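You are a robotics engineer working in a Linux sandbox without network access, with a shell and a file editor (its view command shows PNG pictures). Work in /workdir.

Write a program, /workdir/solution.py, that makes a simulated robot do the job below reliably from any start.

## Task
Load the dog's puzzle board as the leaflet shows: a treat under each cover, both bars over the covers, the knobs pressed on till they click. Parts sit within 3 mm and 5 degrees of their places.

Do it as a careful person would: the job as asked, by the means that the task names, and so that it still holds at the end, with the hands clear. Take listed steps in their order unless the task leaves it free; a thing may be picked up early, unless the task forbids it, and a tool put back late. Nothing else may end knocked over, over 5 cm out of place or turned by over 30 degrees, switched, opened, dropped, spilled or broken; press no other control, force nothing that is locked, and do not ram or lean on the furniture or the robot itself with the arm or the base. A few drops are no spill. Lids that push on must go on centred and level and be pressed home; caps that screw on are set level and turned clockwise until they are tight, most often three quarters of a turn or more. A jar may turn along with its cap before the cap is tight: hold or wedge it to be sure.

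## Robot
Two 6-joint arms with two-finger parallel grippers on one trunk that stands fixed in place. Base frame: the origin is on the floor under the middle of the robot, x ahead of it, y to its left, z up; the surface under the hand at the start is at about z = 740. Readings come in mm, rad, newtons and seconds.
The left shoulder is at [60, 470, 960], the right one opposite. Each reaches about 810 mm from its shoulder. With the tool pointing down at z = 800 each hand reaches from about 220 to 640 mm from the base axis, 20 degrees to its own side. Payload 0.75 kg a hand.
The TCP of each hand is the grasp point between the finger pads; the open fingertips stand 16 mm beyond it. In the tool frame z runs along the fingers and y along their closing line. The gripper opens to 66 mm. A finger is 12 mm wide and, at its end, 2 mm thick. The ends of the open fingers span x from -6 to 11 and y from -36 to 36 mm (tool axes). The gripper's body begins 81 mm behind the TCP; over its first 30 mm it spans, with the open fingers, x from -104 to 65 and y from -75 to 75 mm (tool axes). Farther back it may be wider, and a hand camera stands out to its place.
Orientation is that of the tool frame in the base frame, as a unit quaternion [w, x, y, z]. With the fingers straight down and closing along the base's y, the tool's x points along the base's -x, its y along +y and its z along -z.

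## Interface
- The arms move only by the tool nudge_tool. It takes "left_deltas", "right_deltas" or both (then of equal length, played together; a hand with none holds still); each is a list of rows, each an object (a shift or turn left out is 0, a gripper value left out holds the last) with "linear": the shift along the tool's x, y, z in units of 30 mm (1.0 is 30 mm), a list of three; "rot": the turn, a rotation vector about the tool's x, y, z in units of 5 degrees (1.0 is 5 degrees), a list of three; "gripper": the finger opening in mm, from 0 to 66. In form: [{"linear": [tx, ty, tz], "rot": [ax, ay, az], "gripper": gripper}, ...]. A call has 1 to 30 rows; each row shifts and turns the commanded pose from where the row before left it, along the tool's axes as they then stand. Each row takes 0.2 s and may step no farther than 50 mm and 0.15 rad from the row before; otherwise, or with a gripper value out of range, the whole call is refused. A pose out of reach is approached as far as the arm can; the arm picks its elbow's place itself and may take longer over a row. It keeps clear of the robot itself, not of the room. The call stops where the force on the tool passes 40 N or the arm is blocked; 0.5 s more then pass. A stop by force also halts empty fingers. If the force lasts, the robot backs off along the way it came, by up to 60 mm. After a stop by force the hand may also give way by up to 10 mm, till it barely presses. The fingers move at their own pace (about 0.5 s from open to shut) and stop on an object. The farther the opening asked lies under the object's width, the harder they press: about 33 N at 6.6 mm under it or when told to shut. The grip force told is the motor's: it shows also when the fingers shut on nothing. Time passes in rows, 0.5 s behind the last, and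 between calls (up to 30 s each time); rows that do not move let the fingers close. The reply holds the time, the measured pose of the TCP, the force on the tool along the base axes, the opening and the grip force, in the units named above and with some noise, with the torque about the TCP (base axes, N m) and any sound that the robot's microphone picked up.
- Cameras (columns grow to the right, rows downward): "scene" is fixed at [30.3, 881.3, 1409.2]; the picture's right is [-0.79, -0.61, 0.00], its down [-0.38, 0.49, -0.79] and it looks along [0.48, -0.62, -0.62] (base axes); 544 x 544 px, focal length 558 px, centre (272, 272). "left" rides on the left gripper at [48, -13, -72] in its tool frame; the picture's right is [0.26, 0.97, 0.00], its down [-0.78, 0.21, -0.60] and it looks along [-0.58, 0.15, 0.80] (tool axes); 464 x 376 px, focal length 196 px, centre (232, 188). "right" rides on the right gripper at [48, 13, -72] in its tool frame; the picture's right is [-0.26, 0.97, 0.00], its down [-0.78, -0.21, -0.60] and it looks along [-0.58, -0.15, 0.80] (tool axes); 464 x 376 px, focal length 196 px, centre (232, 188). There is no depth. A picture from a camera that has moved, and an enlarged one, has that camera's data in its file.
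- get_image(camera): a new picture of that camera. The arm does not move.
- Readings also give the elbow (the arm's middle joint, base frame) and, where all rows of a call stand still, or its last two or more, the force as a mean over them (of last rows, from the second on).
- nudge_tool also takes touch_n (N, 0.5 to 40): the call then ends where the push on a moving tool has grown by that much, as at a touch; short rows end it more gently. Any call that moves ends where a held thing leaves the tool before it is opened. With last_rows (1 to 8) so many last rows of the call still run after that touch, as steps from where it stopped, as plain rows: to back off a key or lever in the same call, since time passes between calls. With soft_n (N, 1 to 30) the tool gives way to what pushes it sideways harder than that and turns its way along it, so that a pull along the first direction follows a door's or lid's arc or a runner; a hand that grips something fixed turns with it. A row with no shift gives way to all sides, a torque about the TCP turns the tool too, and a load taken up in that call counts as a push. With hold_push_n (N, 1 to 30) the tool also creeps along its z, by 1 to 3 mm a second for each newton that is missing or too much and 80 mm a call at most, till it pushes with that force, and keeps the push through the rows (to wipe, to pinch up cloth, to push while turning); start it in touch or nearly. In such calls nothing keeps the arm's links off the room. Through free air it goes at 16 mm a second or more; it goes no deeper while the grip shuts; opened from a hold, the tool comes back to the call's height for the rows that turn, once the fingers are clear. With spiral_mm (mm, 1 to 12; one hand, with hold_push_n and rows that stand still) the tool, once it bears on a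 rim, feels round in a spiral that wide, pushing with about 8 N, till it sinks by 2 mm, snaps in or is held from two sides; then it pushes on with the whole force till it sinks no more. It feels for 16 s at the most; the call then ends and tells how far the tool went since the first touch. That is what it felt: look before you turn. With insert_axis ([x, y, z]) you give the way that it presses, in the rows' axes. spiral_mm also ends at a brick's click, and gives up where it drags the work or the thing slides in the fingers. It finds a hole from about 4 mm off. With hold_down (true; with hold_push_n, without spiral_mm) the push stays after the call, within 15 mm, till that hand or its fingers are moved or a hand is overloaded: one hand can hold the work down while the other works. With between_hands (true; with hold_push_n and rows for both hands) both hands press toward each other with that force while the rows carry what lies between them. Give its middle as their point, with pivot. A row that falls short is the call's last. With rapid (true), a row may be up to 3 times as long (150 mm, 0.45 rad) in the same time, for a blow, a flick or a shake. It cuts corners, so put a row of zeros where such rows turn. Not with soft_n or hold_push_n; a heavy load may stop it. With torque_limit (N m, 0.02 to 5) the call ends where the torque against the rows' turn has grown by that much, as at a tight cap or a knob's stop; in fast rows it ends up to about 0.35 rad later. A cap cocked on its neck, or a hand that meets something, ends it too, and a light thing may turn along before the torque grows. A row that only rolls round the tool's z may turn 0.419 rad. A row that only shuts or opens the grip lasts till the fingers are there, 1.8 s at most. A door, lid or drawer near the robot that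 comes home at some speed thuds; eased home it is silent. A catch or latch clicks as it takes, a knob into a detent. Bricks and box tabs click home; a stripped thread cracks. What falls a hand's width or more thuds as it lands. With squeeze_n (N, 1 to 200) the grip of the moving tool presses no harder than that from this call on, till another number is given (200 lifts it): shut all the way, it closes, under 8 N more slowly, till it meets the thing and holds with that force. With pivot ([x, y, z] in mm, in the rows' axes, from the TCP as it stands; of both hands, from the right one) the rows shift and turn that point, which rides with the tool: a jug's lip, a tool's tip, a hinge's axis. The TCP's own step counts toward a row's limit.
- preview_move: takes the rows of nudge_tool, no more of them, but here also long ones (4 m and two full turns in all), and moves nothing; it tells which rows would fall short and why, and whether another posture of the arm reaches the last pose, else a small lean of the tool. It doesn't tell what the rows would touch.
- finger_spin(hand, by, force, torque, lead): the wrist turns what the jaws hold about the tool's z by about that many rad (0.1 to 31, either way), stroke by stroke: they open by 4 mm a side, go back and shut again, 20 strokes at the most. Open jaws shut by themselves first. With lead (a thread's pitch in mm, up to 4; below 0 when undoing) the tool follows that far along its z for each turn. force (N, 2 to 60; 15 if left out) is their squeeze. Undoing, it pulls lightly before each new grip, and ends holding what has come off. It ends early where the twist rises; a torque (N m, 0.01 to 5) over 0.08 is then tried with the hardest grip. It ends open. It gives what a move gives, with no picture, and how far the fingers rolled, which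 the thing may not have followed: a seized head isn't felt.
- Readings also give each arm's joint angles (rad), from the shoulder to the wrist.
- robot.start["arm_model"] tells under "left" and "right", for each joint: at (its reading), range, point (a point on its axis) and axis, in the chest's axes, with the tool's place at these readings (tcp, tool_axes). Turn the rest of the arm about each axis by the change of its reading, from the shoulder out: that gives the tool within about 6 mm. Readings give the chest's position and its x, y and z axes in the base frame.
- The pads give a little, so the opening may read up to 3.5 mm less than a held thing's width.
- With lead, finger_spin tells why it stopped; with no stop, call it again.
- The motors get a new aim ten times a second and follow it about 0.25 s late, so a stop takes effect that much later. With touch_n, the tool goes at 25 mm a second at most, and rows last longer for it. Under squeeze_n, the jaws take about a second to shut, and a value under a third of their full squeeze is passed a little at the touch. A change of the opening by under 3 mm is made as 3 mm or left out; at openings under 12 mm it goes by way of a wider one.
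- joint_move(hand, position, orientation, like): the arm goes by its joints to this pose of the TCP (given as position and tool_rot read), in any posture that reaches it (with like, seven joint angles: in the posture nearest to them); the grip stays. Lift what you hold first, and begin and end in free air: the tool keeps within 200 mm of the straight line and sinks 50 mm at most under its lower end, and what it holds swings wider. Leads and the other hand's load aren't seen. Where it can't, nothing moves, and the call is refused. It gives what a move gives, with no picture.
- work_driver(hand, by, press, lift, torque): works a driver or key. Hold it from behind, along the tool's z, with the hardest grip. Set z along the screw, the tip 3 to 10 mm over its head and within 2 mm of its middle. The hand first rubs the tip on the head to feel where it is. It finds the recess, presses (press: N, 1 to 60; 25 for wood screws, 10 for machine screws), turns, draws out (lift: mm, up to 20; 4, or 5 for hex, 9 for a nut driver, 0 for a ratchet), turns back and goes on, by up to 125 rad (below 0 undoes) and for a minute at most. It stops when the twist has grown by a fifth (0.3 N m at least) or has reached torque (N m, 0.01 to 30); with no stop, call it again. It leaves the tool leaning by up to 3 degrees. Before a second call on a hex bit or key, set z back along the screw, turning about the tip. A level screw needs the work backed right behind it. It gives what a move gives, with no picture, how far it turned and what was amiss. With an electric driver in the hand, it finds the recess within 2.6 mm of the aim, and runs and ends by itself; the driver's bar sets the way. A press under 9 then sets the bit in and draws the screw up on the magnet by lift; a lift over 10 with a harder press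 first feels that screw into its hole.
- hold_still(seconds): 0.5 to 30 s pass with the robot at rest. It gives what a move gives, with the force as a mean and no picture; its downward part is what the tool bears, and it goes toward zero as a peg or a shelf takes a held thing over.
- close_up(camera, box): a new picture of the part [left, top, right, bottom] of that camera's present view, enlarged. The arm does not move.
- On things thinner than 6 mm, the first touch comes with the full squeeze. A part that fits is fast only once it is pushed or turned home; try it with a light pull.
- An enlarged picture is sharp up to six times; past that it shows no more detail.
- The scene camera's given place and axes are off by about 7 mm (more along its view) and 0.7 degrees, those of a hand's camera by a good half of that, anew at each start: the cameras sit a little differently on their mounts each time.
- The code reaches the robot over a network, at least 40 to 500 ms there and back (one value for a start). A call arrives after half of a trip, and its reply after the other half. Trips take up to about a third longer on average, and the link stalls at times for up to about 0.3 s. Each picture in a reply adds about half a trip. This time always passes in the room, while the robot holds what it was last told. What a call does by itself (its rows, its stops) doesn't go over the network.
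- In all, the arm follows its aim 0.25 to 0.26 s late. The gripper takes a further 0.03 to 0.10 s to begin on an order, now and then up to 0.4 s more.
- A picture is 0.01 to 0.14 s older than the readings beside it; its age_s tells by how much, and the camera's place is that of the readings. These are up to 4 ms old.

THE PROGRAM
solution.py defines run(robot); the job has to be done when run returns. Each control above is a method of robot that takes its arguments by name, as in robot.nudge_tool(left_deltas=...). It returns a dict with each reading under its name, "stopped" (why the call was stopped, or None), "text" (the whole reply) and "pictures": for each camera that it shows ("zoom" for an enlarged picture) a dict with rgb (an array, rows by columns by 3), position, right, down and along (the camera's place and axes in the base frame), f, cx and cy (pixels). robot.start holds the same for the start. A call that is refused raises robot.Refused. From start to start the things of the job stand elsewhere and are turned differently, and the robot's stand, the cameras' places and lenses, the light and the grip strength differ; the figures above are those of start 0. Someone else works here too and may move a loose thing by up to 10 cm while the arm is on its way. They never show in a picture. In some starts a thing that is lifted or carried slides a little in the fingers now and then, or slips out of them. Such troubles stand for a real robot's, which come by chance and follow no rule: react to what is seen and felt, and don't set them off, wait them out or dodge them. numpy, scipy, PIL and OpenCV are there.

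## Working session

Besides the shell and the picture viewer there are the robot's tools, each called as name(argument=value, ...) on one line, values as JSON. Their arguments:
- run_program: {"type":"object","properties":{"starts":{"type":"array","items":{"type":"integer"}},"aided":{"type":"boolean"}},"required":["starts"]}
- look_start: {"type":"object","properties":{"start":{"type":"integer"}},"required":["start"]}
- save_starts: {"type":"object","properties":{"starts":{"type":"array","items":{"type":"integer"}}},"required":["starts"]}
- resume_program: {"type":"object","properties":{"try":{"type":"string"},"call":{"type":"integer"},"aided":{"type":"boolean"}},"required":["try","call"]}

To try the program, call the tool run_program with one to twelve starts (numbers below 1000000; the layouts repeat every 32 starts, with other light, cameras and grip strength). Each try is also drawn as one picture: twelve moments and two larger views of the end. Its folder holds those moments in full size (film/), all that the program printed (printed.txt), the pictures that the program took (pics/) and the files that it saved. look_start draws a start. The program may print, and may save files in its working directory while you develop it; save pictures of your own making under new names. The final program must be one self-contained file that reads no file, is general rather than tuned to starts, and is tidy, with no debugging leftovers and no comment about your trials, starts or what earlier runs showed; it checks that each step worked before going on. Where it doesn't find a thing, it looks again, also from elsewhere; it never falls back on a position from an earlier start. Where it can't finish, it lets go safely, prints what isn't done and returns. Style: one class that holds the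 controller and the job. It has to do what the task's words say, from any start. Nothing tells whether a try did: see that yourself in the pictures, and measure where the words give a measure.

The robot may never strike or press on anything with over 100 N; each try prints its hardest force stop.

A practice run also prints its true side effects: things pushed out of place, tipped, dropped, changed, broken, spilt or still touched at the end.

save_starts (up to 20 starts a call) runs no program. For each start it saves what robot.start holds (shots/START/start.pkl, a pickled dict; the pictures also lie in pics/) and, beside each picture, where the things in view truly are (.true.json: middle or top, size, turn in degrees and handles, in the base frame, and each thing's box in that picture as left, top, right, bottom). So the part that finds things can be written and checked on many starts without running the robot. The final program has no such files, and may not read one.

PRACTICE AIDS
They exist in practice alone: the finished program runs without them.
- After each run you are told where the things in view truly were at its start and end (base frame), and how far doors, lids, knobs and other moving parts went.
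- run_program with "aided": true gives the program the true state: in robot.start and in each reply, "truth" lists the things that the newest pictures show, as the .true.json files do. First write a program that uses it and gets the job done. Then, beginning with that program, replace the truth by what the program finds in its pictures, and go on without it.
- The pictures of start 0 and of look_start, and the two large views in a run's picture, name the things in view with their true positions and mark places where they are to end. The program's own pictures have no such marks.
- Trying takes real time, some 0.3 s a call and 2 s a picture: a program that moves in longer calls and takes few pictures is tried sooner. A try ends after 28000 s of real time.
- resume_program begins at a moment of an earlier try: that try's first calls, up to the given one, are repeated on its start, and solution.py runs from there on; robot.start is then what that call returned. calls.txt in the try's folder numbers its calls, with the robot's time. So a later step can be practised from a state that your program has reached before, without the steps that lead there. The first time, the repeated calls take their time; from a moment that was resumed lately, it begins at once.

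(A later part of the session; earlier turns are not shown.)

```bash
cd /workdir && ls -la . src dev runs && wc -l src/*.py && cat build.sh && cat src/a_head.py
```

```text
.:
total 100
drwxr-xr-x  9 agent agent  4096 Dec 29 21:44 .
drwxr-xr-x 22 root  root   4096 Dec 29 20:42 ..
-rwxr-xr-x  1 agent agent   147 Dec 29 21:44 build.sh
drwxr-xr-x  2 agent agent  4096 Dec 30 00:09 dev
drwxr-xr-x  2 agent agent  4096 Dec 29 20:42 pics
drwxr-xr-x 32 agent agent  4096 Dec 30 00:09 runs
drwxr-xr-x 18 agent agent  4096 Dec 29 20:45 shots
-rw-r--r--  1 agent agent 60508 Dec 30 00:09 solution.py
drwxr-xr-x  2 agent agent  4096 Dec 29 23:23 src
drwxr-xr-x  3 agent agent  4096 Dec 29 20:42 start0
drwxr-xr-x  2 agent agent  4096 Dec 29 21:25 tmp

dev:
total 180
drwxr-xr-x 2 agent agent 4096 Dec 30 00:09 .
drwxr-xr-x 9 agent agent 4096 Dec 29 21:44 ..
-rw-r--r-- 1 agent agent 2188 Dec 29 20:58 calib2.py
-rw-r--r-- 1 agent agent 3054 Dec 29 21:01 calib3.py
-rw-r--r-- 1 agent agent 4524 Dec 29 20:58 calib_board.py
-rw-r--r-- 1 agent agent 1896 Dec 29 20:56 colstat.py
-rw-r--r-- 1 agent agent  504 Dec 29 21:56 cr.py
-rw-r--r-- 1 agent agent 1241 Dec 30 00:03 j1.py
-rw-r--r-- 1 agent agent  457 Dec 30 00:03 j2.py
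-rw-r--r-- 1 agent agent  782 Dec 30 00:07 j3.py
-rw-r--r-- 1 agent agent  547 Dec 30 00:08 j4.py
-rw-r--r-- 1 agent agent  436 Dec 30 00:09 j5.py
-rw-r--r-- 1 agent agent  840 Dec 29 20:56 kin.py
-rw-r--r-- 1 agent agent 2884 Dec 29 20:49 lib0.py
-rw-r--r-- 1 agent agent 4203 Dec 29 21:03 lib1.py
-rw-r--r-- 1 agent agent  541 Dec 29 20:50 mont.py
-rw-r--r-- 1 agent agent 3410 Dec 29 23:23 p1.py
-rw-r--r-- 1 agent agent  658 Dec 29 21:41 p2.py
-rw-r--r-- 1 agent agent  290 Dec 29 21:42 p3.py
-rw-r--r-- 1 agent agent  440 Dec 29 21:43 p4.py
-rw-r--r-- 1 agent agent 2644 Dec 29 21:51 replay.py
-rw-r--r-- 1 agent agent  211 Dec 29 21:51 show.py
-rw-r--r-- 1 agent agent 1852 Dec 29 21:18 t1.py
-rw-r--r-- 1 agent agent 1308 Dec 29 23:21 t10.py
-rw-r--r-- 1 agent agent  453 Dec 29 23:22 t11.py
-rw-r--r-- 1 agent agent  892 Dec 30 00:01 t12.py
-rw-r--r-- 1 agent agent  518 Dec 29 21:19 t2.py
-rw-r--r-- 1 agent agent 1723 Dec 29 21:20 t3.py
-rw-r--r-- 1 agent agent 2446 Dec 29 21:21 t4.py
-rw-r--r-- 1 agent agent 2462 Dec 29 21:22 t5.py
-rw-r--r-- 1 agent agent  405 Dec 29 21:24 t6.py
-rw-r--r-- 1 agent agent 3442 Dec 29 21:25 t7.py
-rw-r--r-- 1 agent agent  961 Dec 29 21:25 t8.py
-rw-r--r-- 1 agent agent 1173 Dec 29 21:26 t9.py
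-rw-r--r-- 1 agent agent  800 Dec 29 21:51 tail_creep.py
-rw-r--r-- 1 agent agent 5810 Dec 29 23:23 tail_job.py
-rw-r--r-- 1 agent agent  869 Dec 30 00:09 tail_ramp.py
-rw-r--r-- 1 agent agent 1305 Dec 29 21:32 tail_survey.py
-rw-r--r-- 1 agent agent 1184 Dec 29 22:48 tr.py
-rw-r--r-- 1 agent agent  841 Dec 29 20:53 util.py
-rw-r--r-- 1 agent agent 7843 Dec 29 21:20 vis.py

runs:
total 128
drwxr-xr-x 32 agent agent 4096 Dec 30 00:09 .
drwxr-xr-x  9 agent agent 4096 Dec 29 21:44 ..
drwxr-xr-x  4 agent agent 4096 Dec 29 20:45 002_start0
drwxr-xr-x  4 agent agent 4096 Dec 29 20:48 003_start0
drwxr-xr-x  4 agent agent 4096 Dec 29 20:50 004_start0
drwxr-xr-x  4 agent agent 4096 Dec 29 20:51 005_start3
drwxr-xr-x  4 agent agent 4096 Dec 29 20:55 006_start1
drwxr-xr-x  4 agent agent 4096 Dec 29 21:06 007_start0
drwxr-xr-x  4 agent agent 4096 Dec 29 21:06 007_start1
drwxr-xr-x  4 agent agent 4096 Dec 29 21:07 007_start4
drwxr-xr-x  4 agent agent 4096 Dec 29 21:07 007_start5
drwxr-xr-x  4 agent agent 4096 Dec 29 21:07 007_start7
drwxr-xr-x  4 agent agent 4096 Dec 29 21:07 007_start8
drwxr-xr-x  4 agent agent 4096 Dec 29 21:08 008_start4
drwxr-xr-x  4 agent agent 4096 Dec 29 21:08 008_start5
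drwxr-xr-x  4 agent agent 4096 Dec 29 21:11 009_start5
drwxr-xr-x  4 agent agent 4096 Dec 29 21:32 010_start1
drwxr-xr-x  4 agent agent 4096 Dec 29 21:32 010_start8
drwxr-xr-x  4 agent agent 4096 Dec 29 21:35 011_start8
drwxr-xr-x  4 agent agent 4096 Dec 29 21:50 012_start10
drwxr-xr-x  4 agent agent 4096 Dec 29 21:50 012_start7
drwxr-xr-x  4 agent agent 4096 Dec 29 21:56 013_start10
drwxr-xr-x  4 agent agent 4096 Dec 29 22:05 014_start10
drwxr-xr-x  4 agent agent 4096 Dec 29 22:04 014_start4
drwxr-xr-x  4 agent agent 4096 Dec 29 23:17 015_start10
drwxr-xr-x  4 agent agent 4096 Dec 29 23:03 015_start4
drwxr-xr-x  4 agent agent 4096 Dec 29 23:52 016_start14
drwxr-xr-x  4 agent agent 4096 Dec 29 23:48 016_start3
drwxr-xr-x  4 agent agent 4096 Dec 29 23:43 016_start5
drwxr-xr-x  4 agent agent 4096 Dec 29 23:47 016_start7
drwxr-xr-x  4 agent agent 4096 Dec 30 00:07 017_start7
drwxr-xr-x  4 agent agent 4096 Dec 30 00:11 018_start7

src:
total 76
drwxr-xr-x 2 agent agent  4096 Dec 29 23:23 .
drwxr-xr-x 9 agent agent  4096 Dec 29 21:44 ..
-rw-r--r-- 1 agent agent 19916 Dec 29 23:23 a_head.py
-rw-r--r-- 1 agent agent  9674 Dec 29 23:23 b_arms.py
-rw-r--r-- 1 agent agent 11884 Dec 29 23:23 c_sight.py
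-rw-r--r-- 1 agent agent  8398 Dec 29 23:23 d_plan.py
-rw-r--r-- 1 agent agent  9767 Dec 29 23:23 e_job.py
  445 src/a_head.py
  198 src/b_arms.py
  216 src/c_sight.py
  143 src/d_plan.py
  228 src/e_job.py
 1230 total
#!/bin/bash
cat src/*.py dev/tail_${1:-job}.py > solution.py && python3 -c "import ast;ast.parse(open('solution.py').read())" && wc -l solution.py
"""Loads the dog's puzzle board: six treats, six covers, two bars and two knobs.

The hand cameras find every part by fitting its outline to the edges in their
pictures. Views of the board calibrate both arms at the start. The board is then
drawn within reach, and each part is measured on the table, again in the fingers
over its place, and once more after it has been let go.

Lengths are in mm and angles in rad. A pose is a 4 x 4 matrix; a thing's origin
is the middle of its underside.
"""
from types import SimpleNamespace as Record

import cv2
import numpy as np
from numpy.linalg import inv, norm
from scipy.optimize import least_squares
from scipy.spatial import ConvexHull
from scipy.spatial.transform import Rotation

DEGREE = np.pi / 180
UP = np.array([0., 0., 1.])


# Poses

def shift(x, y, z):
    x, y, z = np.broadcast_arrays(x, y, z)
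    pose = np.tile(np.eye(4), x.shape + (1, 1))
    pose[..., :3, 3] = np.stack([x, y, z], -1)
    return pose


def turn(axis, angle):
    i, j = (axis + 1) % 3, (axis + 2) % 3
    pose = np.tile(np.eye(4), np.shape(angle) + (1, 1))
    pose[..., i, i] = pose[..., j, j] = np.cos(angle)
    pose[..., j, i], pose[..., i, j] = np.sin(angle), -np.sin(angle)
    return pose


def from_twist(twist):
    pose = shift(*twist[:3])
    pose[:3, :3] = Rotation.from_rotvec(twist[3:]).as_matrix()
    return pose


def to_twist(pose):
    return np.r_[pose[:3, 3], Rotation.from_matrix(pose[:3, :3]).as_rotvec()]


def carry(pose, points):
    return np.asarray(points) @ pose[:3, :3].T + pose[:3, 3]


def unit(vectors):
    return vectors / norm(vectors, axis=-1, keepdims=True)


def raised(pose, height):
    return shift(0, 0, height) @ pose


def heading(pose):
    return np.arctan2(pose[1, 0], pose[0, 0])


def tilt(pose):
    return np.arccos(np.clip(pose[2, 2], -1, 1))


def flat(pose):
    """A pose's place and heading on the table, as complex numbers."""
    return complex(*pose[:2, 3]), np.exp(1j * heading(pose))


def apart(one, other):
    return norm(one[:2, 3] - other[:2, 3])


def pointing(yaw, lean):
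    """The fingers point down, leaning towards the compass direction yaw."""
    return turn(2, yaw) @ turn(1, np.pi - np.asarray(lean))


# The arm, from its shoulder: waist, shoulder, elbow, forearm roll, wrist pitch, wrist roll

UPPER_ARM, ELBOW_OFFSET, FOREARM, HAND = 300., 59.5, 300., 199.8
JOINT_RANGE = np.array([[-1.5, -1.2, .48, -1.7, .22, -2.85], [1.5, 1.2, 2.9, 1.7, 2.1, 2.85]])
PLATFORM_FRONT, PLATFORM_TOP = 170., 835.


def forward(q):
    return (turn(2, q[..., 0]) @ turn(1, q[..., 1]) @ shift(ELBOW_OFFSET, 0, UPPER_ARM)
            @ turn(1, q[..., 2]) @ shift(0, 0, FOREARM)
            @ turn(2, q[..., 3]) @ turn(1, q[..., 4]) @ turn(2, q[..., 5]) @ shift(0, 0, HAND))


def inverse(pose):
    wrist = pose[..., :3, 3] - HAND * pose[..., :3, 2]
    upper, kink = np.hypot(ELBOW_OFFSET, UPPER_ARM), np.arctan2(ELBOW_OFFSET, UPPER_ARM)
    cosine = ((wrist ** 2).sum(-1) - upper ** 2 - FOREARM ** 2) / (2 * upper * FOREARM)
    bend = np.arccos(np.clip(cosine, -1, 1))
    waist = np.arctan2(wrist[..., 1], wrist[..., 0])
    shoulder = (np.arctan2(norm(wrist[..., :2], axis=-1), wrist[..., 2]) - kink
                - np.arctan2(FOREARM * np.sin(bend), upper + FOREARM * np.cos(bend)))
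    rest = turn(1, -shoulder - bend - kink) @ turn(2, -waist) @ pose
    return np.stack([waist, shoulder, bend + kink, np.arctan2(rest[..., 1, 2], rest[..., 0, 2]),
                     np.arccos(np.clip(rest[..., 2, 2], -1, 1)),
                     np.arctan2(rest[..., 2, 1], -rest[..., 2, 0])], -1)


def within_range(q, spare=0.):
    return ((q > JOINT_RANGE[0] + spare) & (q < JOINT_RANGE[1] - spare)).all(-1)


def jacobian(q, point=(0, 0, 0)):
    """How a point of the tool shifts, and how the tool turns, with each joint."""
    pose, nudged = forward(q), forward(q + 1e-5 * np.eye(6))
    return np.array([np.r_[carry(p, point) - carry(pose, point), to_twist(p @ inv(pose))[3:]]
                     for p in nudged]).T / 1e-5


# Shapes. An outline is a list of sides, each given by its outward normal and its distance.

def polygon(distances, first=0.):
    angles = first * DEGREE + np.arange(len(distances)) * 2 * np.pi / len(distances)
    return np.c_[np.cos(angles), np.sin(angles), distances]


def ellipse(a, b, count=24):
    x, y, _ = polygon(np.zeros(count)).T
    return np.c_[x, y, np.hypot(a * x, b * y)]


def rectangle(a, b, corner):
    x, y, _ = polygon(np.zeros(16)).T
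    return np.c_[x, y, (a - corner) * abs(x) + (b - corner) * abs(y) + corner]


def ring(outline, grow, z, at=(0, 0)):
    pairs = np.stack([outline, np.roll(outline, -1, 0)], 1)
    corners = np.linalg.solve(pairs[..., :2], pairs[..., 2:] + grow)[..., 0] + at
    return np.c_[corners, np.full(len(corners), z)]


def solid(colour, points):
    """A convex body. One without a colour is not looked for; it only hides other things."""
    return Record(colour=colour, points=points,
                  planes=np.unique(ConvexHull(points).equations.round(4), axis=0))


def prism(colour, outline, profile, at=(0, 0)):
    return solid(colour, np.vstack([ring(outline, grow, z, at) for grow, z in profile]))


def rim(colour, points, bevel=0.):
    """An edge of a top face, which lies to the left of it."""
    return Record(colour=colour, points=points, bevel=bevel)


def dotted(loop, pitch):
    """Evenly spaced points along a closed line, and its direction at each."""
    sides = np.roll(loop, -1, 0) - loop
    lengths = norm(sides, axis=1)
    ends = np.cumsum(lengths)
    marks = np.arange(pitch / 2, ends[-1], pitch)
    k = np.searchsorted(ends, marks)
    return loop[k] + sides[k] * (1 - (ends[k] - marks) / lengths[k])[:, None], sides[k]


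def pierces(body, eye, points, margin, depth):
    """Whether the rays from the eye, drawn depth times as far as the points, meet the body."""
    outside = body.planes[:, :3] @ eye + body.planes[:, 3] - margin
    rate = (points - eye) @ body.planes[:, :3].T + 1e-9
    crossing = -outside / rate
    return (np.where(rate < 0, crossing, 0).max(1, initial=0)
            < np.where(rate > 0, crossing, np.inf).min(1, initial=depth))


# The gripper: a finger's sections as (z, least x, greatest x, thickness), then boxes behind them

FINGER = [(17.5, -3, 8, 2), (-25, -12, 17, 19), (-42, -17, 21, 29), (-66, -21, 21, 27)]
GRIPPER_BOXES = [((-28, 28), (-75, 75), (-111, -78)), ((42, 66), (-24, 24), (-92, -69)),
                 ((-104, -25), (-25, 25), (-150, -95))]
PAD = np.array([2.5, 0., 11.])


def finger_section(section, gap, side):
    z, low, high, thickness = section
    return np.array([[x, side * (gap / 2 + y), z]
                     for x, y in ((low, 0), (high, 0), (high, thickness), (low, thickness))])


def gripper_points(gap):
    levels = [np.array([np.interp(-z, [-s[0] for s in FINGER], column) for column in zip(*FINGER)])
              for z in np.arange(FINGER[0][0], FINGER[-1][0], -7.)]
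    points = [dotted(finger_section(level, gap, side), 6)[0] for level in levels for side in (-1, 1)]
    for box in GRIPPER_BOXES:
        axes = [np.linspace(low, high, int((high - low) / 14) + 2) for low, high in box]
        points.append(np.stack(np.meshgrid(*axes), -1).reshape(-1, 3))
    return np.vstack(points)


def gripper_body(kind):
    """What has to stay clear of things as this kind of part is let go: all but the fingertips."""
    points = gripper_points(kind.width + kind.spare)
    return points[points[:, 2] < -15]


# The puzzle

TINTS = {'table': (-.17, -.07), 'white': (0, 0), 'wood': (.25, -.38), 'brown': (.33, -.25),
         'red': (.98, -.04), 'blue': (-.5, .58), 'yellow': (.2, -1.19), 'green': (-.62, -.54),
         'orange': (.66, -.72), 'purple': (.27, .66)}
BOARD_TOP, RECESS_FLOOR, WELL_FLOOR, COLLAR_TOP, POST_TOP = 39., 30., 8., 44., 70.
POSTS = [(116, -46), (-116, 46)]
BAR_HOLES = [(-111, 0), (-35, 0), (41, 0), (111, 0)]


def top_face(colour, outline, edge, pitch, solids=()):
    """How a part looks where its sides are in deep shade."""
    return Record(outline=outline, rims=[rim(colour, edge)], pitch=pitch,
                  solids=[solid(None, body.points) for body in solids])


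def cover_kind(colour, outline, symmetry, well):
    plate = prism(colour, outline, [(-1, 0), (0, 1), (0, 12.3), (-1, 13.3)])
    stem = prism(colour, ellipse(6.8, 6.8, 16), [(0, 13.3), (0, 35.5), (-1.6, 38)])
    return Record(colour=colour, outline=outline, symmetry=symmetry, solids=[plate, stem], rims=[],
                  seated=top_face(colour, outline, ring(outline, -.15, 12.5), 1.5, [stem]),
                  pitch=1.5, height=38, face=11, width=14, tips=18., sides=24, squeeze=200, spare=14,
                  well=well, seats=[shift(*well, RECESS_FLOOR)], entry=9., release=0.)


# A kind tells how a part looks (face: the height at which it is sought), how it is gripped (tips: the
# fingertips' height on it), and how far above its seat it begins to enter and is let go.
COVERS = {
    'round cover': cover_kind('red', ellipse(25.9, 25.9), 24, (-106, -46)),
    'square cover': cover_kind('blue', polygon([23.4, 31.4] * 4), 4, (-30, -46)),
    'triangle cover': cover_kind('yellow', polygon([32.5, 20.5] * 3, 90), 3, (46, -46)),
    'pentagon cover': cover_kind('purple', polygon([23.9] * 5, -90), 5, (-46, 46)),
    'oval cover': cover_kind('orange', ellipse(30.9, 20.9), 2, (30, 46)),
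    'hexagon cover': cover_kind('green', polygon([25.5] * 6, 90), 6, (106, 46))}
WELLS = [kind.well for kind in COVERS.values()]
TREAT_OUTLINE, BAR_OUTLINE = rectangle(8.4, 8.4, 3.4), rectangle(135, 16, 5.5)
TREAT = Record(colour='brown', outline=TREAT_OUTLINE, symmetry=4, rims=[],
               solids=[prism('brown', TREAT_OUTLINE, [(-2.7, 0), (0, 3), (0, 14), (-2.7, 17)])],
               seated=top_face('brown', TREAT_OUTLINE, ring(TREAT_OUTLINE, 0, 15), 1.),
               pitch=1., height=17, face=13, width=17, tips=8.5, sides=4, squeeze=4, spare=4.5,
               seats=[shift(*well, WELL_FLOOR) for well in WELLS], entry=22., release=5.)
BAR = Record(colour='brown', outline=BAR_OUTLINE, symmetry=1,
             solids=[prism('brown', BAR_OUTLINE, [(0, 0), (0, 14)])],
             rims=[rim('brown', ring(ellipse(8.5, 8.5), 0, 14, hole)[::-1]) for hole in BAR_HOLES],
             pitch=2.5, height=14, face=10, width=32, tips=3., sides=2, squeeze=200, spare=14,
             seats=[turn(2, yaw) @ shift(5, -46, COLLAR_TOP) for yaw in (0, np.pi)], entry=26., release=0.)
KNOB = Record(colour='white', outline=ellipse(15, 15), symmetry=24, rims=[],
              solids=[prism('white', ellipse(15, 15), [(-1.5, 0), (0, 2), (0, 21), (-3.4, 26)])],
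              pitch=1.5, height=26, face=13, width=30, tips=6., sides=24, squeeze=200, spare=14,
              seats=[shift(*post, COLLAR_TOP + BAR.height) for post in POSTS], entry=12., release=0.)
BAR.seated, KNOB.seated = BAR, KNOB


def board_kind(covered=()):
    """The board, with these kinds of cover in their recesses."""
    outline = rectangle(150, 95, 9)
    rims = [rim('wood', ring(outline, 0, BOARD_TOP))]
    solids = [prism(None, outline, [(0, 0), (0, BOARD_TOP - 2)])]
    for post in POSTS:
        solids.append(prism(None, ellipse(7, 7, 12), [(0, BOARD_TOP), (0, POST_TOP)], post))
    for kind in COVERS.values():
        if any(kind is other for other in covered):
            rims.append(rim(kind.colour, carry(kind.seats[0], kind.seated.rims[0].points)))
            solids.append(solid(None, carry(kind.seats[0], kind.seated.solids[0].points)))
        else:
            rims.append(rim('wood', ring(kind.outline, 2.05, BOARD_TOP, kind.well)[::-1], 1.5))
    return Record(colour='wood', outline=outline, symmetry=1, rims=rims, solids=solids, pitch=3.,
                  height=POST_TOP, face=BOARD_TOP)


# Pictures

def chroma(rgb):
    logs = np.log(rgb + 4)
    return logs[..., ::2] - logs[..., 1:2]


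def likeness(rgb, cast, colour):
    """Near 1 where the tint is nearer to this colour than to any other, in light or shade."""
    tint, distance = chroma(rgb) - cast, {}
    for name, pure in TINTS.items():
        pure = np.float32(pure)
        strength = np.clip(tint @ pure / (pure @ pure + 1e-6), .8, 1.4)
        distance[name] = norm(tint - strength[..., None] * pure, axis=-1)
    own = distance.pop(colour)
    return 1 / (1 + (own / (np.min(list(distance.values()), 0) + 1e-4)) ** 4)


def pixels(view, points):
    seen = carry(inv(view.pose), points)
    return (view.centre + view.focal * seen[..., :2] / np.maximum(seen[..., 2:], 1e-3)).astype(np.float32)


def shown(view, spots):
    """Whether these pixels lie in the picture and clear of the fingers."""
    height, width = view.open.shape
    return view.open[np.clip(spots[..., 1], 0, height - 1).astype(int),
                     np.clip(spots[..., 0], 0, width - 1).astype(int)] > 0


def sampled(view, spots):
    spots = np.clip(spots, -9, 9999)
    return cv2.remap(view.rgb, spots[..., 0], spots[..., 1], cv2.INTER_LINEAR,
                     borderMode=cv2.BORDER_REPLICATE)


def contour(view, kind, pose, screens):
    """Yields the visible stretches of a thing's edges: points and outward normals in its frame."""
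    camera = inv(pose) @ view.pose
    eye = camera[:3, 3]
    loops = [(edge.colour, edge.points, edge.bevel, None) for edge in kind.rims]
    for body in kind.solids:
        seen = carry(inv(camera), body.points)
        ahead = seen[:, 2] > 8
        if body.colour and ahead.sum() > 3:
            hull = cv2.convexHull(np.float32(seen[ahead, :2] / seen[ahead, 2:]), clockwise=True,
                                  returnPoints=False)[:, 0]
            loops.append((body.colour, body.points[ahead][hull], 0., body))
    for colour, loop, bevel, owner in loops:
        points, ways = dotted(loop, kind.pitch)
        if bevel:
            lip = bevel * (unit(np.cross(ways, UP)) - UP)
            points = points + lip * ((np.cross(points - eye, ways) * lip).sum(1) > 0)[:, None]
        clear = shown(view, pixels(view, carry(pose, points)))
        points, ways, clear = points[clear], ways[clear], clear[clear]
        for body in kind.solids:
            if body is not owner:
                blends = owner is not None and body.colour == colour
                clear &= ~pierces(body, eye, points, *((.7, np.inf) if blends else (-.2, .99)))
        for screen in screens:
            into = inv(screen.pose) @ pose
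            for body in screen.kind.solids:
                clear &= ~pierces(body, carry(into, eye), carry(into, points), 1.5, .97)
        if clear.any():
            yield colour, owner is None, points[clear], unit(np.cross(points - eye, ways)[clear])


def edges(view, kind, pose, span, screens):
    """Seeks each edge point along its normal; a row holds point, normal, offset, pixel size, found."""
    rows = [np.zeros((0, 9))]
    for colour, is_rim, points, normals in contour(view, kind, pose, screens):
        places, across = carry(pose, points), normals @ pose[:3, :3].T
        pixel = .5 / norm(pixels(view, places + .5 * across) - pixels(view, places), axis=1)
        stride = np.maximum(span / 16, .4 * pixel)
        offsets = stride[:, None] * np.arange(-20, 21)
        rgb = sampled(view, pixels(view, places[:, None] + offsets[..., None] * across[:, None]))
        alike = likeness(rgb, view.arm.cast, colour)
        change = rgb[:, 3:-5] - rgb[:, 5:-3]
        if is_rim:
            channel = np.insert(TINTS[colour], 1, 0).argmax()
            bright = alike * rgb[..., channel]
            strength = np.sqrt((bright[:, 3:-5] - bright[:, 5:-3]).clip(0)
                               * (change[..., channel] + .3 * norm(change, axis=2)).clip(0))
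        else:
            strength = norm(change, axis=2) * (alike[:, :-8] - alike[:, 8:]).clip(0)
        before, at, after = strength[:, :-2], strength[:, 1:-1], strength[:, 2:]
        peaks = at * ((at >= before) & (at > after))
        best = np.arange(len(points)), peaks.argmax(1)
        between = .5 * (before - after)[best] / np.minimum((before - 2 * at + after)[best], -1e-6)
        offset = (best[1] - 15 + between.clip(-.5, .5)) * stride
        rows.append(np.c_[points, normals, offset, pixel, peaks[best] > 3])
    return np.vstack(rows)


def track(views, kind, guess, spread, spans, screens=(), start=None):
    """Fits a thing's pose to its edges, seeking them within each span in turn.

    spread tells how far the guess may be off: sideways, in height, and in degrees of tilt and turn.
    """
    sideways, height, tipped, turned = spread
    prior = np.diag(np.array([sideways, sideways, height, tipped * DEGREE, tipped * DEGREE,
                              turned * DEGREE]) ** -2.)
    pose = guess if start is None else start
    for span in spans:
        rows = np.vstack([edges(view, kind, pose, span, screens) for view in views])
        slopes = np.c_[rows[:, 3:6], np.cross(rows[:, :3], rows[:, 3:6])]
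        offset, pixel, found = rows[:, 6:].T
        move, strayed = np.zeros(6), to_twist(inv(guess) @ pose)
        for slack in (3, 2, 1, 1, 1):
            miss = (offset - slopes @ move) / (slack * np.maximum(span / 6, .6 * pixel))
            weight = found / (1 + miss ** 2) / (.4 + pixel) ** 2
            info = slopes.T @ (slopes * weight[:, None])
            move = np.linalg.solve(info + prior, slopes.T @ (weight * offset) - prior @ strayed)
        pose = pose @ from_twist(move)
    good = (found * (abs(offset - slopes @ move) < .5 + .8 * pixel)).sum()
    girth = len(dotted(ring(kind.outline, 0, 0), kind.pitch)[0])
    return Record(pose=pose, info=info, score=good / max(len(rows), 12), share=good / girth / len(views))


# A map of the table top

CELL = 3.
CELLS = np.stack(np.meshgrid(np.arange(150, 930, CELL), np.arange(-810, 810, CELL), indexing='ij'), -1)


def cell_of(points):
    index = np.round((points[..., :2] - CELLS[0, 0]) / CELL).astype(int)
    return tuple(np.clip(index[..., k], 0, CELLS.shape[k] - 1) for k in (0, 1))


def paint(grid, points, value):
    corners = np.int32(np.round((points[:, 1::-1] - CELLS[0, 0, ::-1]) / CELL * 16))
    cv2.fillConvexPoly(grid, cv2.convexHull(corners), value, shift=4)


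def stencil(kind, yaw):
    """Scores up to 2 where the thing's outline is filled and has an empty band around it."""
    size = int(norm(ring(kind.outline, 18, 0), axis=1).max() / CELL) + 1
    spots = np.stack(np.mgrid[-size:size + 1, -size:size + 1], -1) * CELL @ turn(2, yaw)[:2, :2]
    beyond = (spots @ kind.outline[:, :2].T - kind.outline[:, 2]).max(-1)
    inside, band = beyond < -1, (beyond > 5) & (beyond < 16)
    return np.float32(inside / inside.sum() - band / band.sum())


def slides(kind, holes, middles, facings, room):
    """Where straight pulls by each hole can bring a thing from these flat poses, by a free way."""
    edge = dotted(ring(kind.outline, 0, 0), 16)[0][:, :2] @ [1, 1j]

    def clearance(middle, facing):
        points = middle[:, None] + facing[:, None] * edge
        return room[cell_of(np.stack([points.real, points.imag], -1))].min(1)

    steps = 10 * np.exp(1j * np.arange(0, 360, 15) * DEGREE)
    origin, hole, step = (grid.ravel() for grid in np.meshgrid(np.arange(len(middles)), holes, steps))
    least = np.minimum(clearance(middles, facings) - 1, 12)
    middle, facing, ends = middles[origin], facings[origin], []
    for count in range(1, 31):
        lever = facing * hole
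        facing = facing * np.exp(1j * (lever.conj() * step).imag / (kind.outline[0, 2] ** 2 + abs(hole) ** 2))
        middle = middle + lever + step - facing * hole
        free = clearance(middle, facing) > least[origin].clip(0)
        origin, hole, step, middle, facing = (row[free] for row in (origin, hole, step, middle, facing))
        ends.append((origin, hole, count * step, middle, facing))
    return Record(**dict(zip(('origin', 'hole', 'way', 'middle', 'facing'), map(np.concatenate, zip(*ends)))))
```

```bash
cd /workdir && cat src/b_arms.py
```

```text
# Joint friction: how far the command must lead a joint that moves, to either side of its rest
FRICTION = np.array([.003, .022, .0085, .0035, .005, .0045])
TRAVEL_HEIGHT = 96.
STEEPEST = 30  # degrees of lean with which a part is still fitted
COARSE, FINE = (14, 10, 7, 5, 3, 2, 1.5), (5, 3, 2, 1.5, 1.5)


class PuzzleLoader:
    """The controller and the job. A step that fails raises RuntimeError and is tried anew."""

    def __init__(self, robot):
        self.robot = robot
        self.table = 740.
        self.arms = []
        for hand, sign in (('left', -1), ('right', 1)):
            model = robot.start['arm_model'][hand]
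            shoulder = shift(*np.round(np.add(model['point'][1], robot.start['chest position'])))
            self.arms.append(Record(
                hand=hand, signs=np.array([sign, 1, 1, sign, 1, sign]), shoulder=shoulder, base=shoulder,
                offsets=np.zeros(6), mount=np.eye(4), cast=np.zeros(2, np.float32), lenses=[],
                aim=None, way=np.zeros(6), bias=np.zeros(6), parked=False, held=None, hold=None))
        self.read(robot.start)
        self.board = Record(name='board', kind=board_kind(), pose=None, seat=None)
        kinds = [('treat', TREAT)] * 6 + list(COVERS.items()) + [('bar', BAR)] * 2 + [('knob', KNOB)] * 2
        self.parts = [Record(name=name, kind=kind, pose=None, seat=None, tries=0) for name, kind in kinds]
        self.bare = np.zeros(CELLS.shape[:2], bool)
        self.dice = np.random.default_rng(0)

    # Moving the arms

    def read(self, reply):
        self.reply = reply
        for arm in self.arms:
            q = np.array(reply[arm.hand + '_joint angles'])[[0, 1, 3, 4, 5, 6]] * arm.signs
            miss = reply[arm.hand + '_position'] - (arm.shoulder @ forward(q))[:3, 3]
            slopes = jacobian(q)[:3]
            arm.q = q + slopes.T @ np.linalg.solve(slopes @ slopes.T + 4e4 * np.eye(3), miss)
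            arm.gap = reply[arm.hand + '_finger_gap']
            arm.force = np.array(reply[arm.hand + '_wrist_force'])

    def call(self, control, **arguments):
        try:
            self.read(getattr(self.robot, control)(**arguments))
        except self.robot.Refused as refusal:
            raise RuntimeError(f'{control} was refused: {refusal}') from None
        return self.reply

    @staticmethod
    def tool(arm, q=None):
        """Where the tool truly is at these joint readings."""
        return arm.base @ forward((arm.q if q is None else q) + arm.offsets)

    @staticmethod
    def joints(arm, pose):
        """The joint readings at which the tool truly has this pose."""
        return inverse(inv(arm.base) @ pose) - arm.offsets

    @staticmethod
    def lead(arm, q):
        """How far the command has to be ahead of the joints, against friction and weight."""
        pose = forward(q)
        load = norm(pose[:2, 3] - HAND * pose[:2, 2]) / 500
        return (arm.way * FRICTION + [0, -.026, -.005, 0, 0, 0] + arm.bias) * [1, load, 1, 1, 1, 1]

    def anchor(self, arm):
        """Gives the arm an absolute command where it stands, so that relative rows can follow."""
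        arm.way = np.zeros(6)
        aim = arm.q + self.lead(arm, arm.q)
        pose = arm.shoulder @ forward(aim)
        x, y, z, w = Rotation.from_matrix(pose[:3, :3]).as_quat()
        self.call('joint_move', hand=arm.hand, position=pose[:3, 3].tolist(), orientation=[w, x, y, z],
                  like=np.insert(aim * arm.signs, 2, 0).tolist())
        arm.aim = aim

    def send(self, arm, aims):
        """Plays these joint commands as rows; returns what the robot told of them."""
        rows, text = [], ''
        for aim in aims:
            whole = to_twist(inv(forward(arm.aim)) @ forward(aim))
            count = 1 + int(max(norm(whole[:3]) / 42, norm(whole[3:]) / .13))
            poses = forward(np.linspace(arm.aim, aim, count + 1))
            for step in map(to_twist, inv(poses[:-1]) @ poses[1:]):
                rows.append({'linear': (step[:3] / 30).tolist(), 'rot': (step[3:] / DEGREE / 5).tolist()})
            arm.aim = aim
        arm.parked = False
        for first in range(0, len(rows), 30):
            reply = self.call('nudge_tool', **{arm.hand + '_deltas': rows[first:first + 30]})
            text += reply['text']
            if reply['stopped']:
                self.back_off(arm)
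                raise RuntimeError(f'the {arm.hand} arm was stopped: {reply["stopped"]}')
        return text

    def back_off(self, arm):
        """Rises out of a contact after a stop, which leaves the command unknown."""
        row = {'linear': (self.tool(arm)[2, :3] * .5).tolist()}
        self.call('nudge_tool', **{arm.hand + '_deltas': [row] * 6})
        self.anchor(arm)

    def glide(self, arm, goals, pace=25.):
        """Moves through these poses by at most pace a row, keeping to the heights between them."""
        aims, q = [], arm.q
        for goal in goals:
            start, end = self.tool(arm, q), self.joints(arm, goal)
            if not within_range(end, -.1):
                raise RuntimeError(f'the {arm.hand} arm cannot reach there')
            count = 1 + int(max(norm(goal[:3, 3] - start[:3, 3]) / pace, abs(end - q).max() / .11))
            poses = self.tool(arm, np.linspace(q, end, count + 1)[1:])
            line = np.linspace(start[:3, 3], goal[:3, 3], count + 1)[1:]
            axes = slice(0, 3) if apart(start, goal) < 60 and abs(end - q)[3:].max() < .5 else slice(2, 3)
            poses[:, axes, 3] = line[:, axes]
            for step in self.joints(arm, poses):
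                arm.way = np.where(abs(step - q) > 4e-4, np.sign(step - q), arm.way)
                q = step
                aims.append(q + self.lead(arm, q))
            aims.append(aims[-1])
        self.send(arm, aims)

    def trim(self, arm, goal, point, pace=4.):
        """Makes a small move of a point of the tool, by as few of the stickier joints as will do."""
        slopes, now = jacobian(arm.q + arm.offsets, point), self.tool(arm)
        error = np.r_[carry(goal, point) - carry(now, point), to_twist(goal @ inv(now))[3:]]
        slack = np.array([.15, .15, 1.2, .7 * DEGREE, .7 * DEGREE, .2 * DEGREE])
        for free in ([3, 4, 5], [0, 3, 4, 5], [1, 3, 4, 5], [0, 1, 3, 4, 5], [0, 2, 3, 4, 5], range(6)):
            move = np.zeros(6)
            move[free] = np.linalg.lstsq(slopes[:, free] / slack[:, None], error / slack, rcond=None)[0]
            if (abs(slopes @ move - error) < slack).all():
                break
        way = np.where(abs(move) > 8e-4, np.sign(move), arm.way)
        before = self.lead(arm, arm.q)
        arm.way = way
        start = arm.aim + .85 * (self.lead(arm, arm.q) - before)
        count = 1 + int(norm(error[:3]) / pace)
        return self.send(arm, [start + move * min(k / count, 1) for k in range(1, count + 2)])

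    def settle(self, arm, goal, point=PAD, within=.7):
        """Trims until the point is that near its goal sideways, and the tool is set right."""
        for _ in range(7):
            now = self.tool(arm)
            miss, twist = carry(goal, point) - carry(now, point), to_twist(goal @ inv(now))[3:] / DEGREE
            if (norm(miss[:2]) < within and abs(miss[2]) < 2.5
                    and norm(twist[:2]) < 1.3 and abs(twist[2]) < .7 * within):
                return
            self.trim(arm, raised(goal, -miss[2] * (abs(miss[2]) < 2.5)), point)

    def descend(self, arm, goal, point, guided=0.):
        """Lowers a point of the tool to its goal; gives up where it is held up.

        Over the last guided mm, the part is left to find its own way sideways.
        """
        lag = 0.
        while lag < 6:
            now = self.tool(arm)
            height = (carry(now, point) - carry(goal, point))[2]
            if height < 1.25:
                return True
            step = height / np.ceil(height / 11)
            self.trim(arm, raised(goal, height - step) if height > guided else raised(now, -step), point)
            lag += step - (carry(now, point) - carry(self.tool(arm), point))[2]
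        return False

    def relax(self, arm):
        """Takes all push out of the command, so that the tool stays put when it lets go."""
        arm.way = np.zeros(6)
        self.send(arm, [arm.q + self.lead(arm, arm.q)])

    def rise(self, arm, height):
        self.glide(arm, [raised(self.tool(arm), height)], 8)

    def underside(self, arm, pose):
        """The lowest height of the gripper and what it holds, with the tool at this pose."""
        points = gripper_points(arm.gap)
        if arm.held:
            points = np.vstack([points, carry(arm.hold, arm.held.kind.solids[0].points)])
        return carry(pose, points)[:, 2].min()

    def aloft(self, arm, pose):
        return raised(pose, max(0., self.table + TRAVEL_HEIGHT - self.underside(arm, pose)))

    def travel(self, arm, goal):
        """Goes up, over everything on the table and down, with the other arm out of the way."""
        for other in self.arms:
            if other is not arm:
                self.park(other)
        now = self.tool(arm)
        self.glide(arm, [self.aloft(arm, now), self.aloft(arm, goal), goal])
        arm.bias += .3 * (self.joints(arm, goal) - arm.q).clip(-.012, .012)

    def park(self, arm):
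        if not arm.parked:
            outward = -.25 * arm.signs[0]
            goal = arm.shoulder @ turn(2, outward) @ shift(290, 0, 0) @ pointing(0, 0)
            self.glide(arm, [self.aloft(arm, self.tool(arm)), goal], 35)
            arm.parked = True

    def grip(self, arm, gap, squeeze=200):
        self.call('nudge_tool', squeeze_n=squeeze, **{arm.hand + '_deltas': [{'gripper': gap}]})
```

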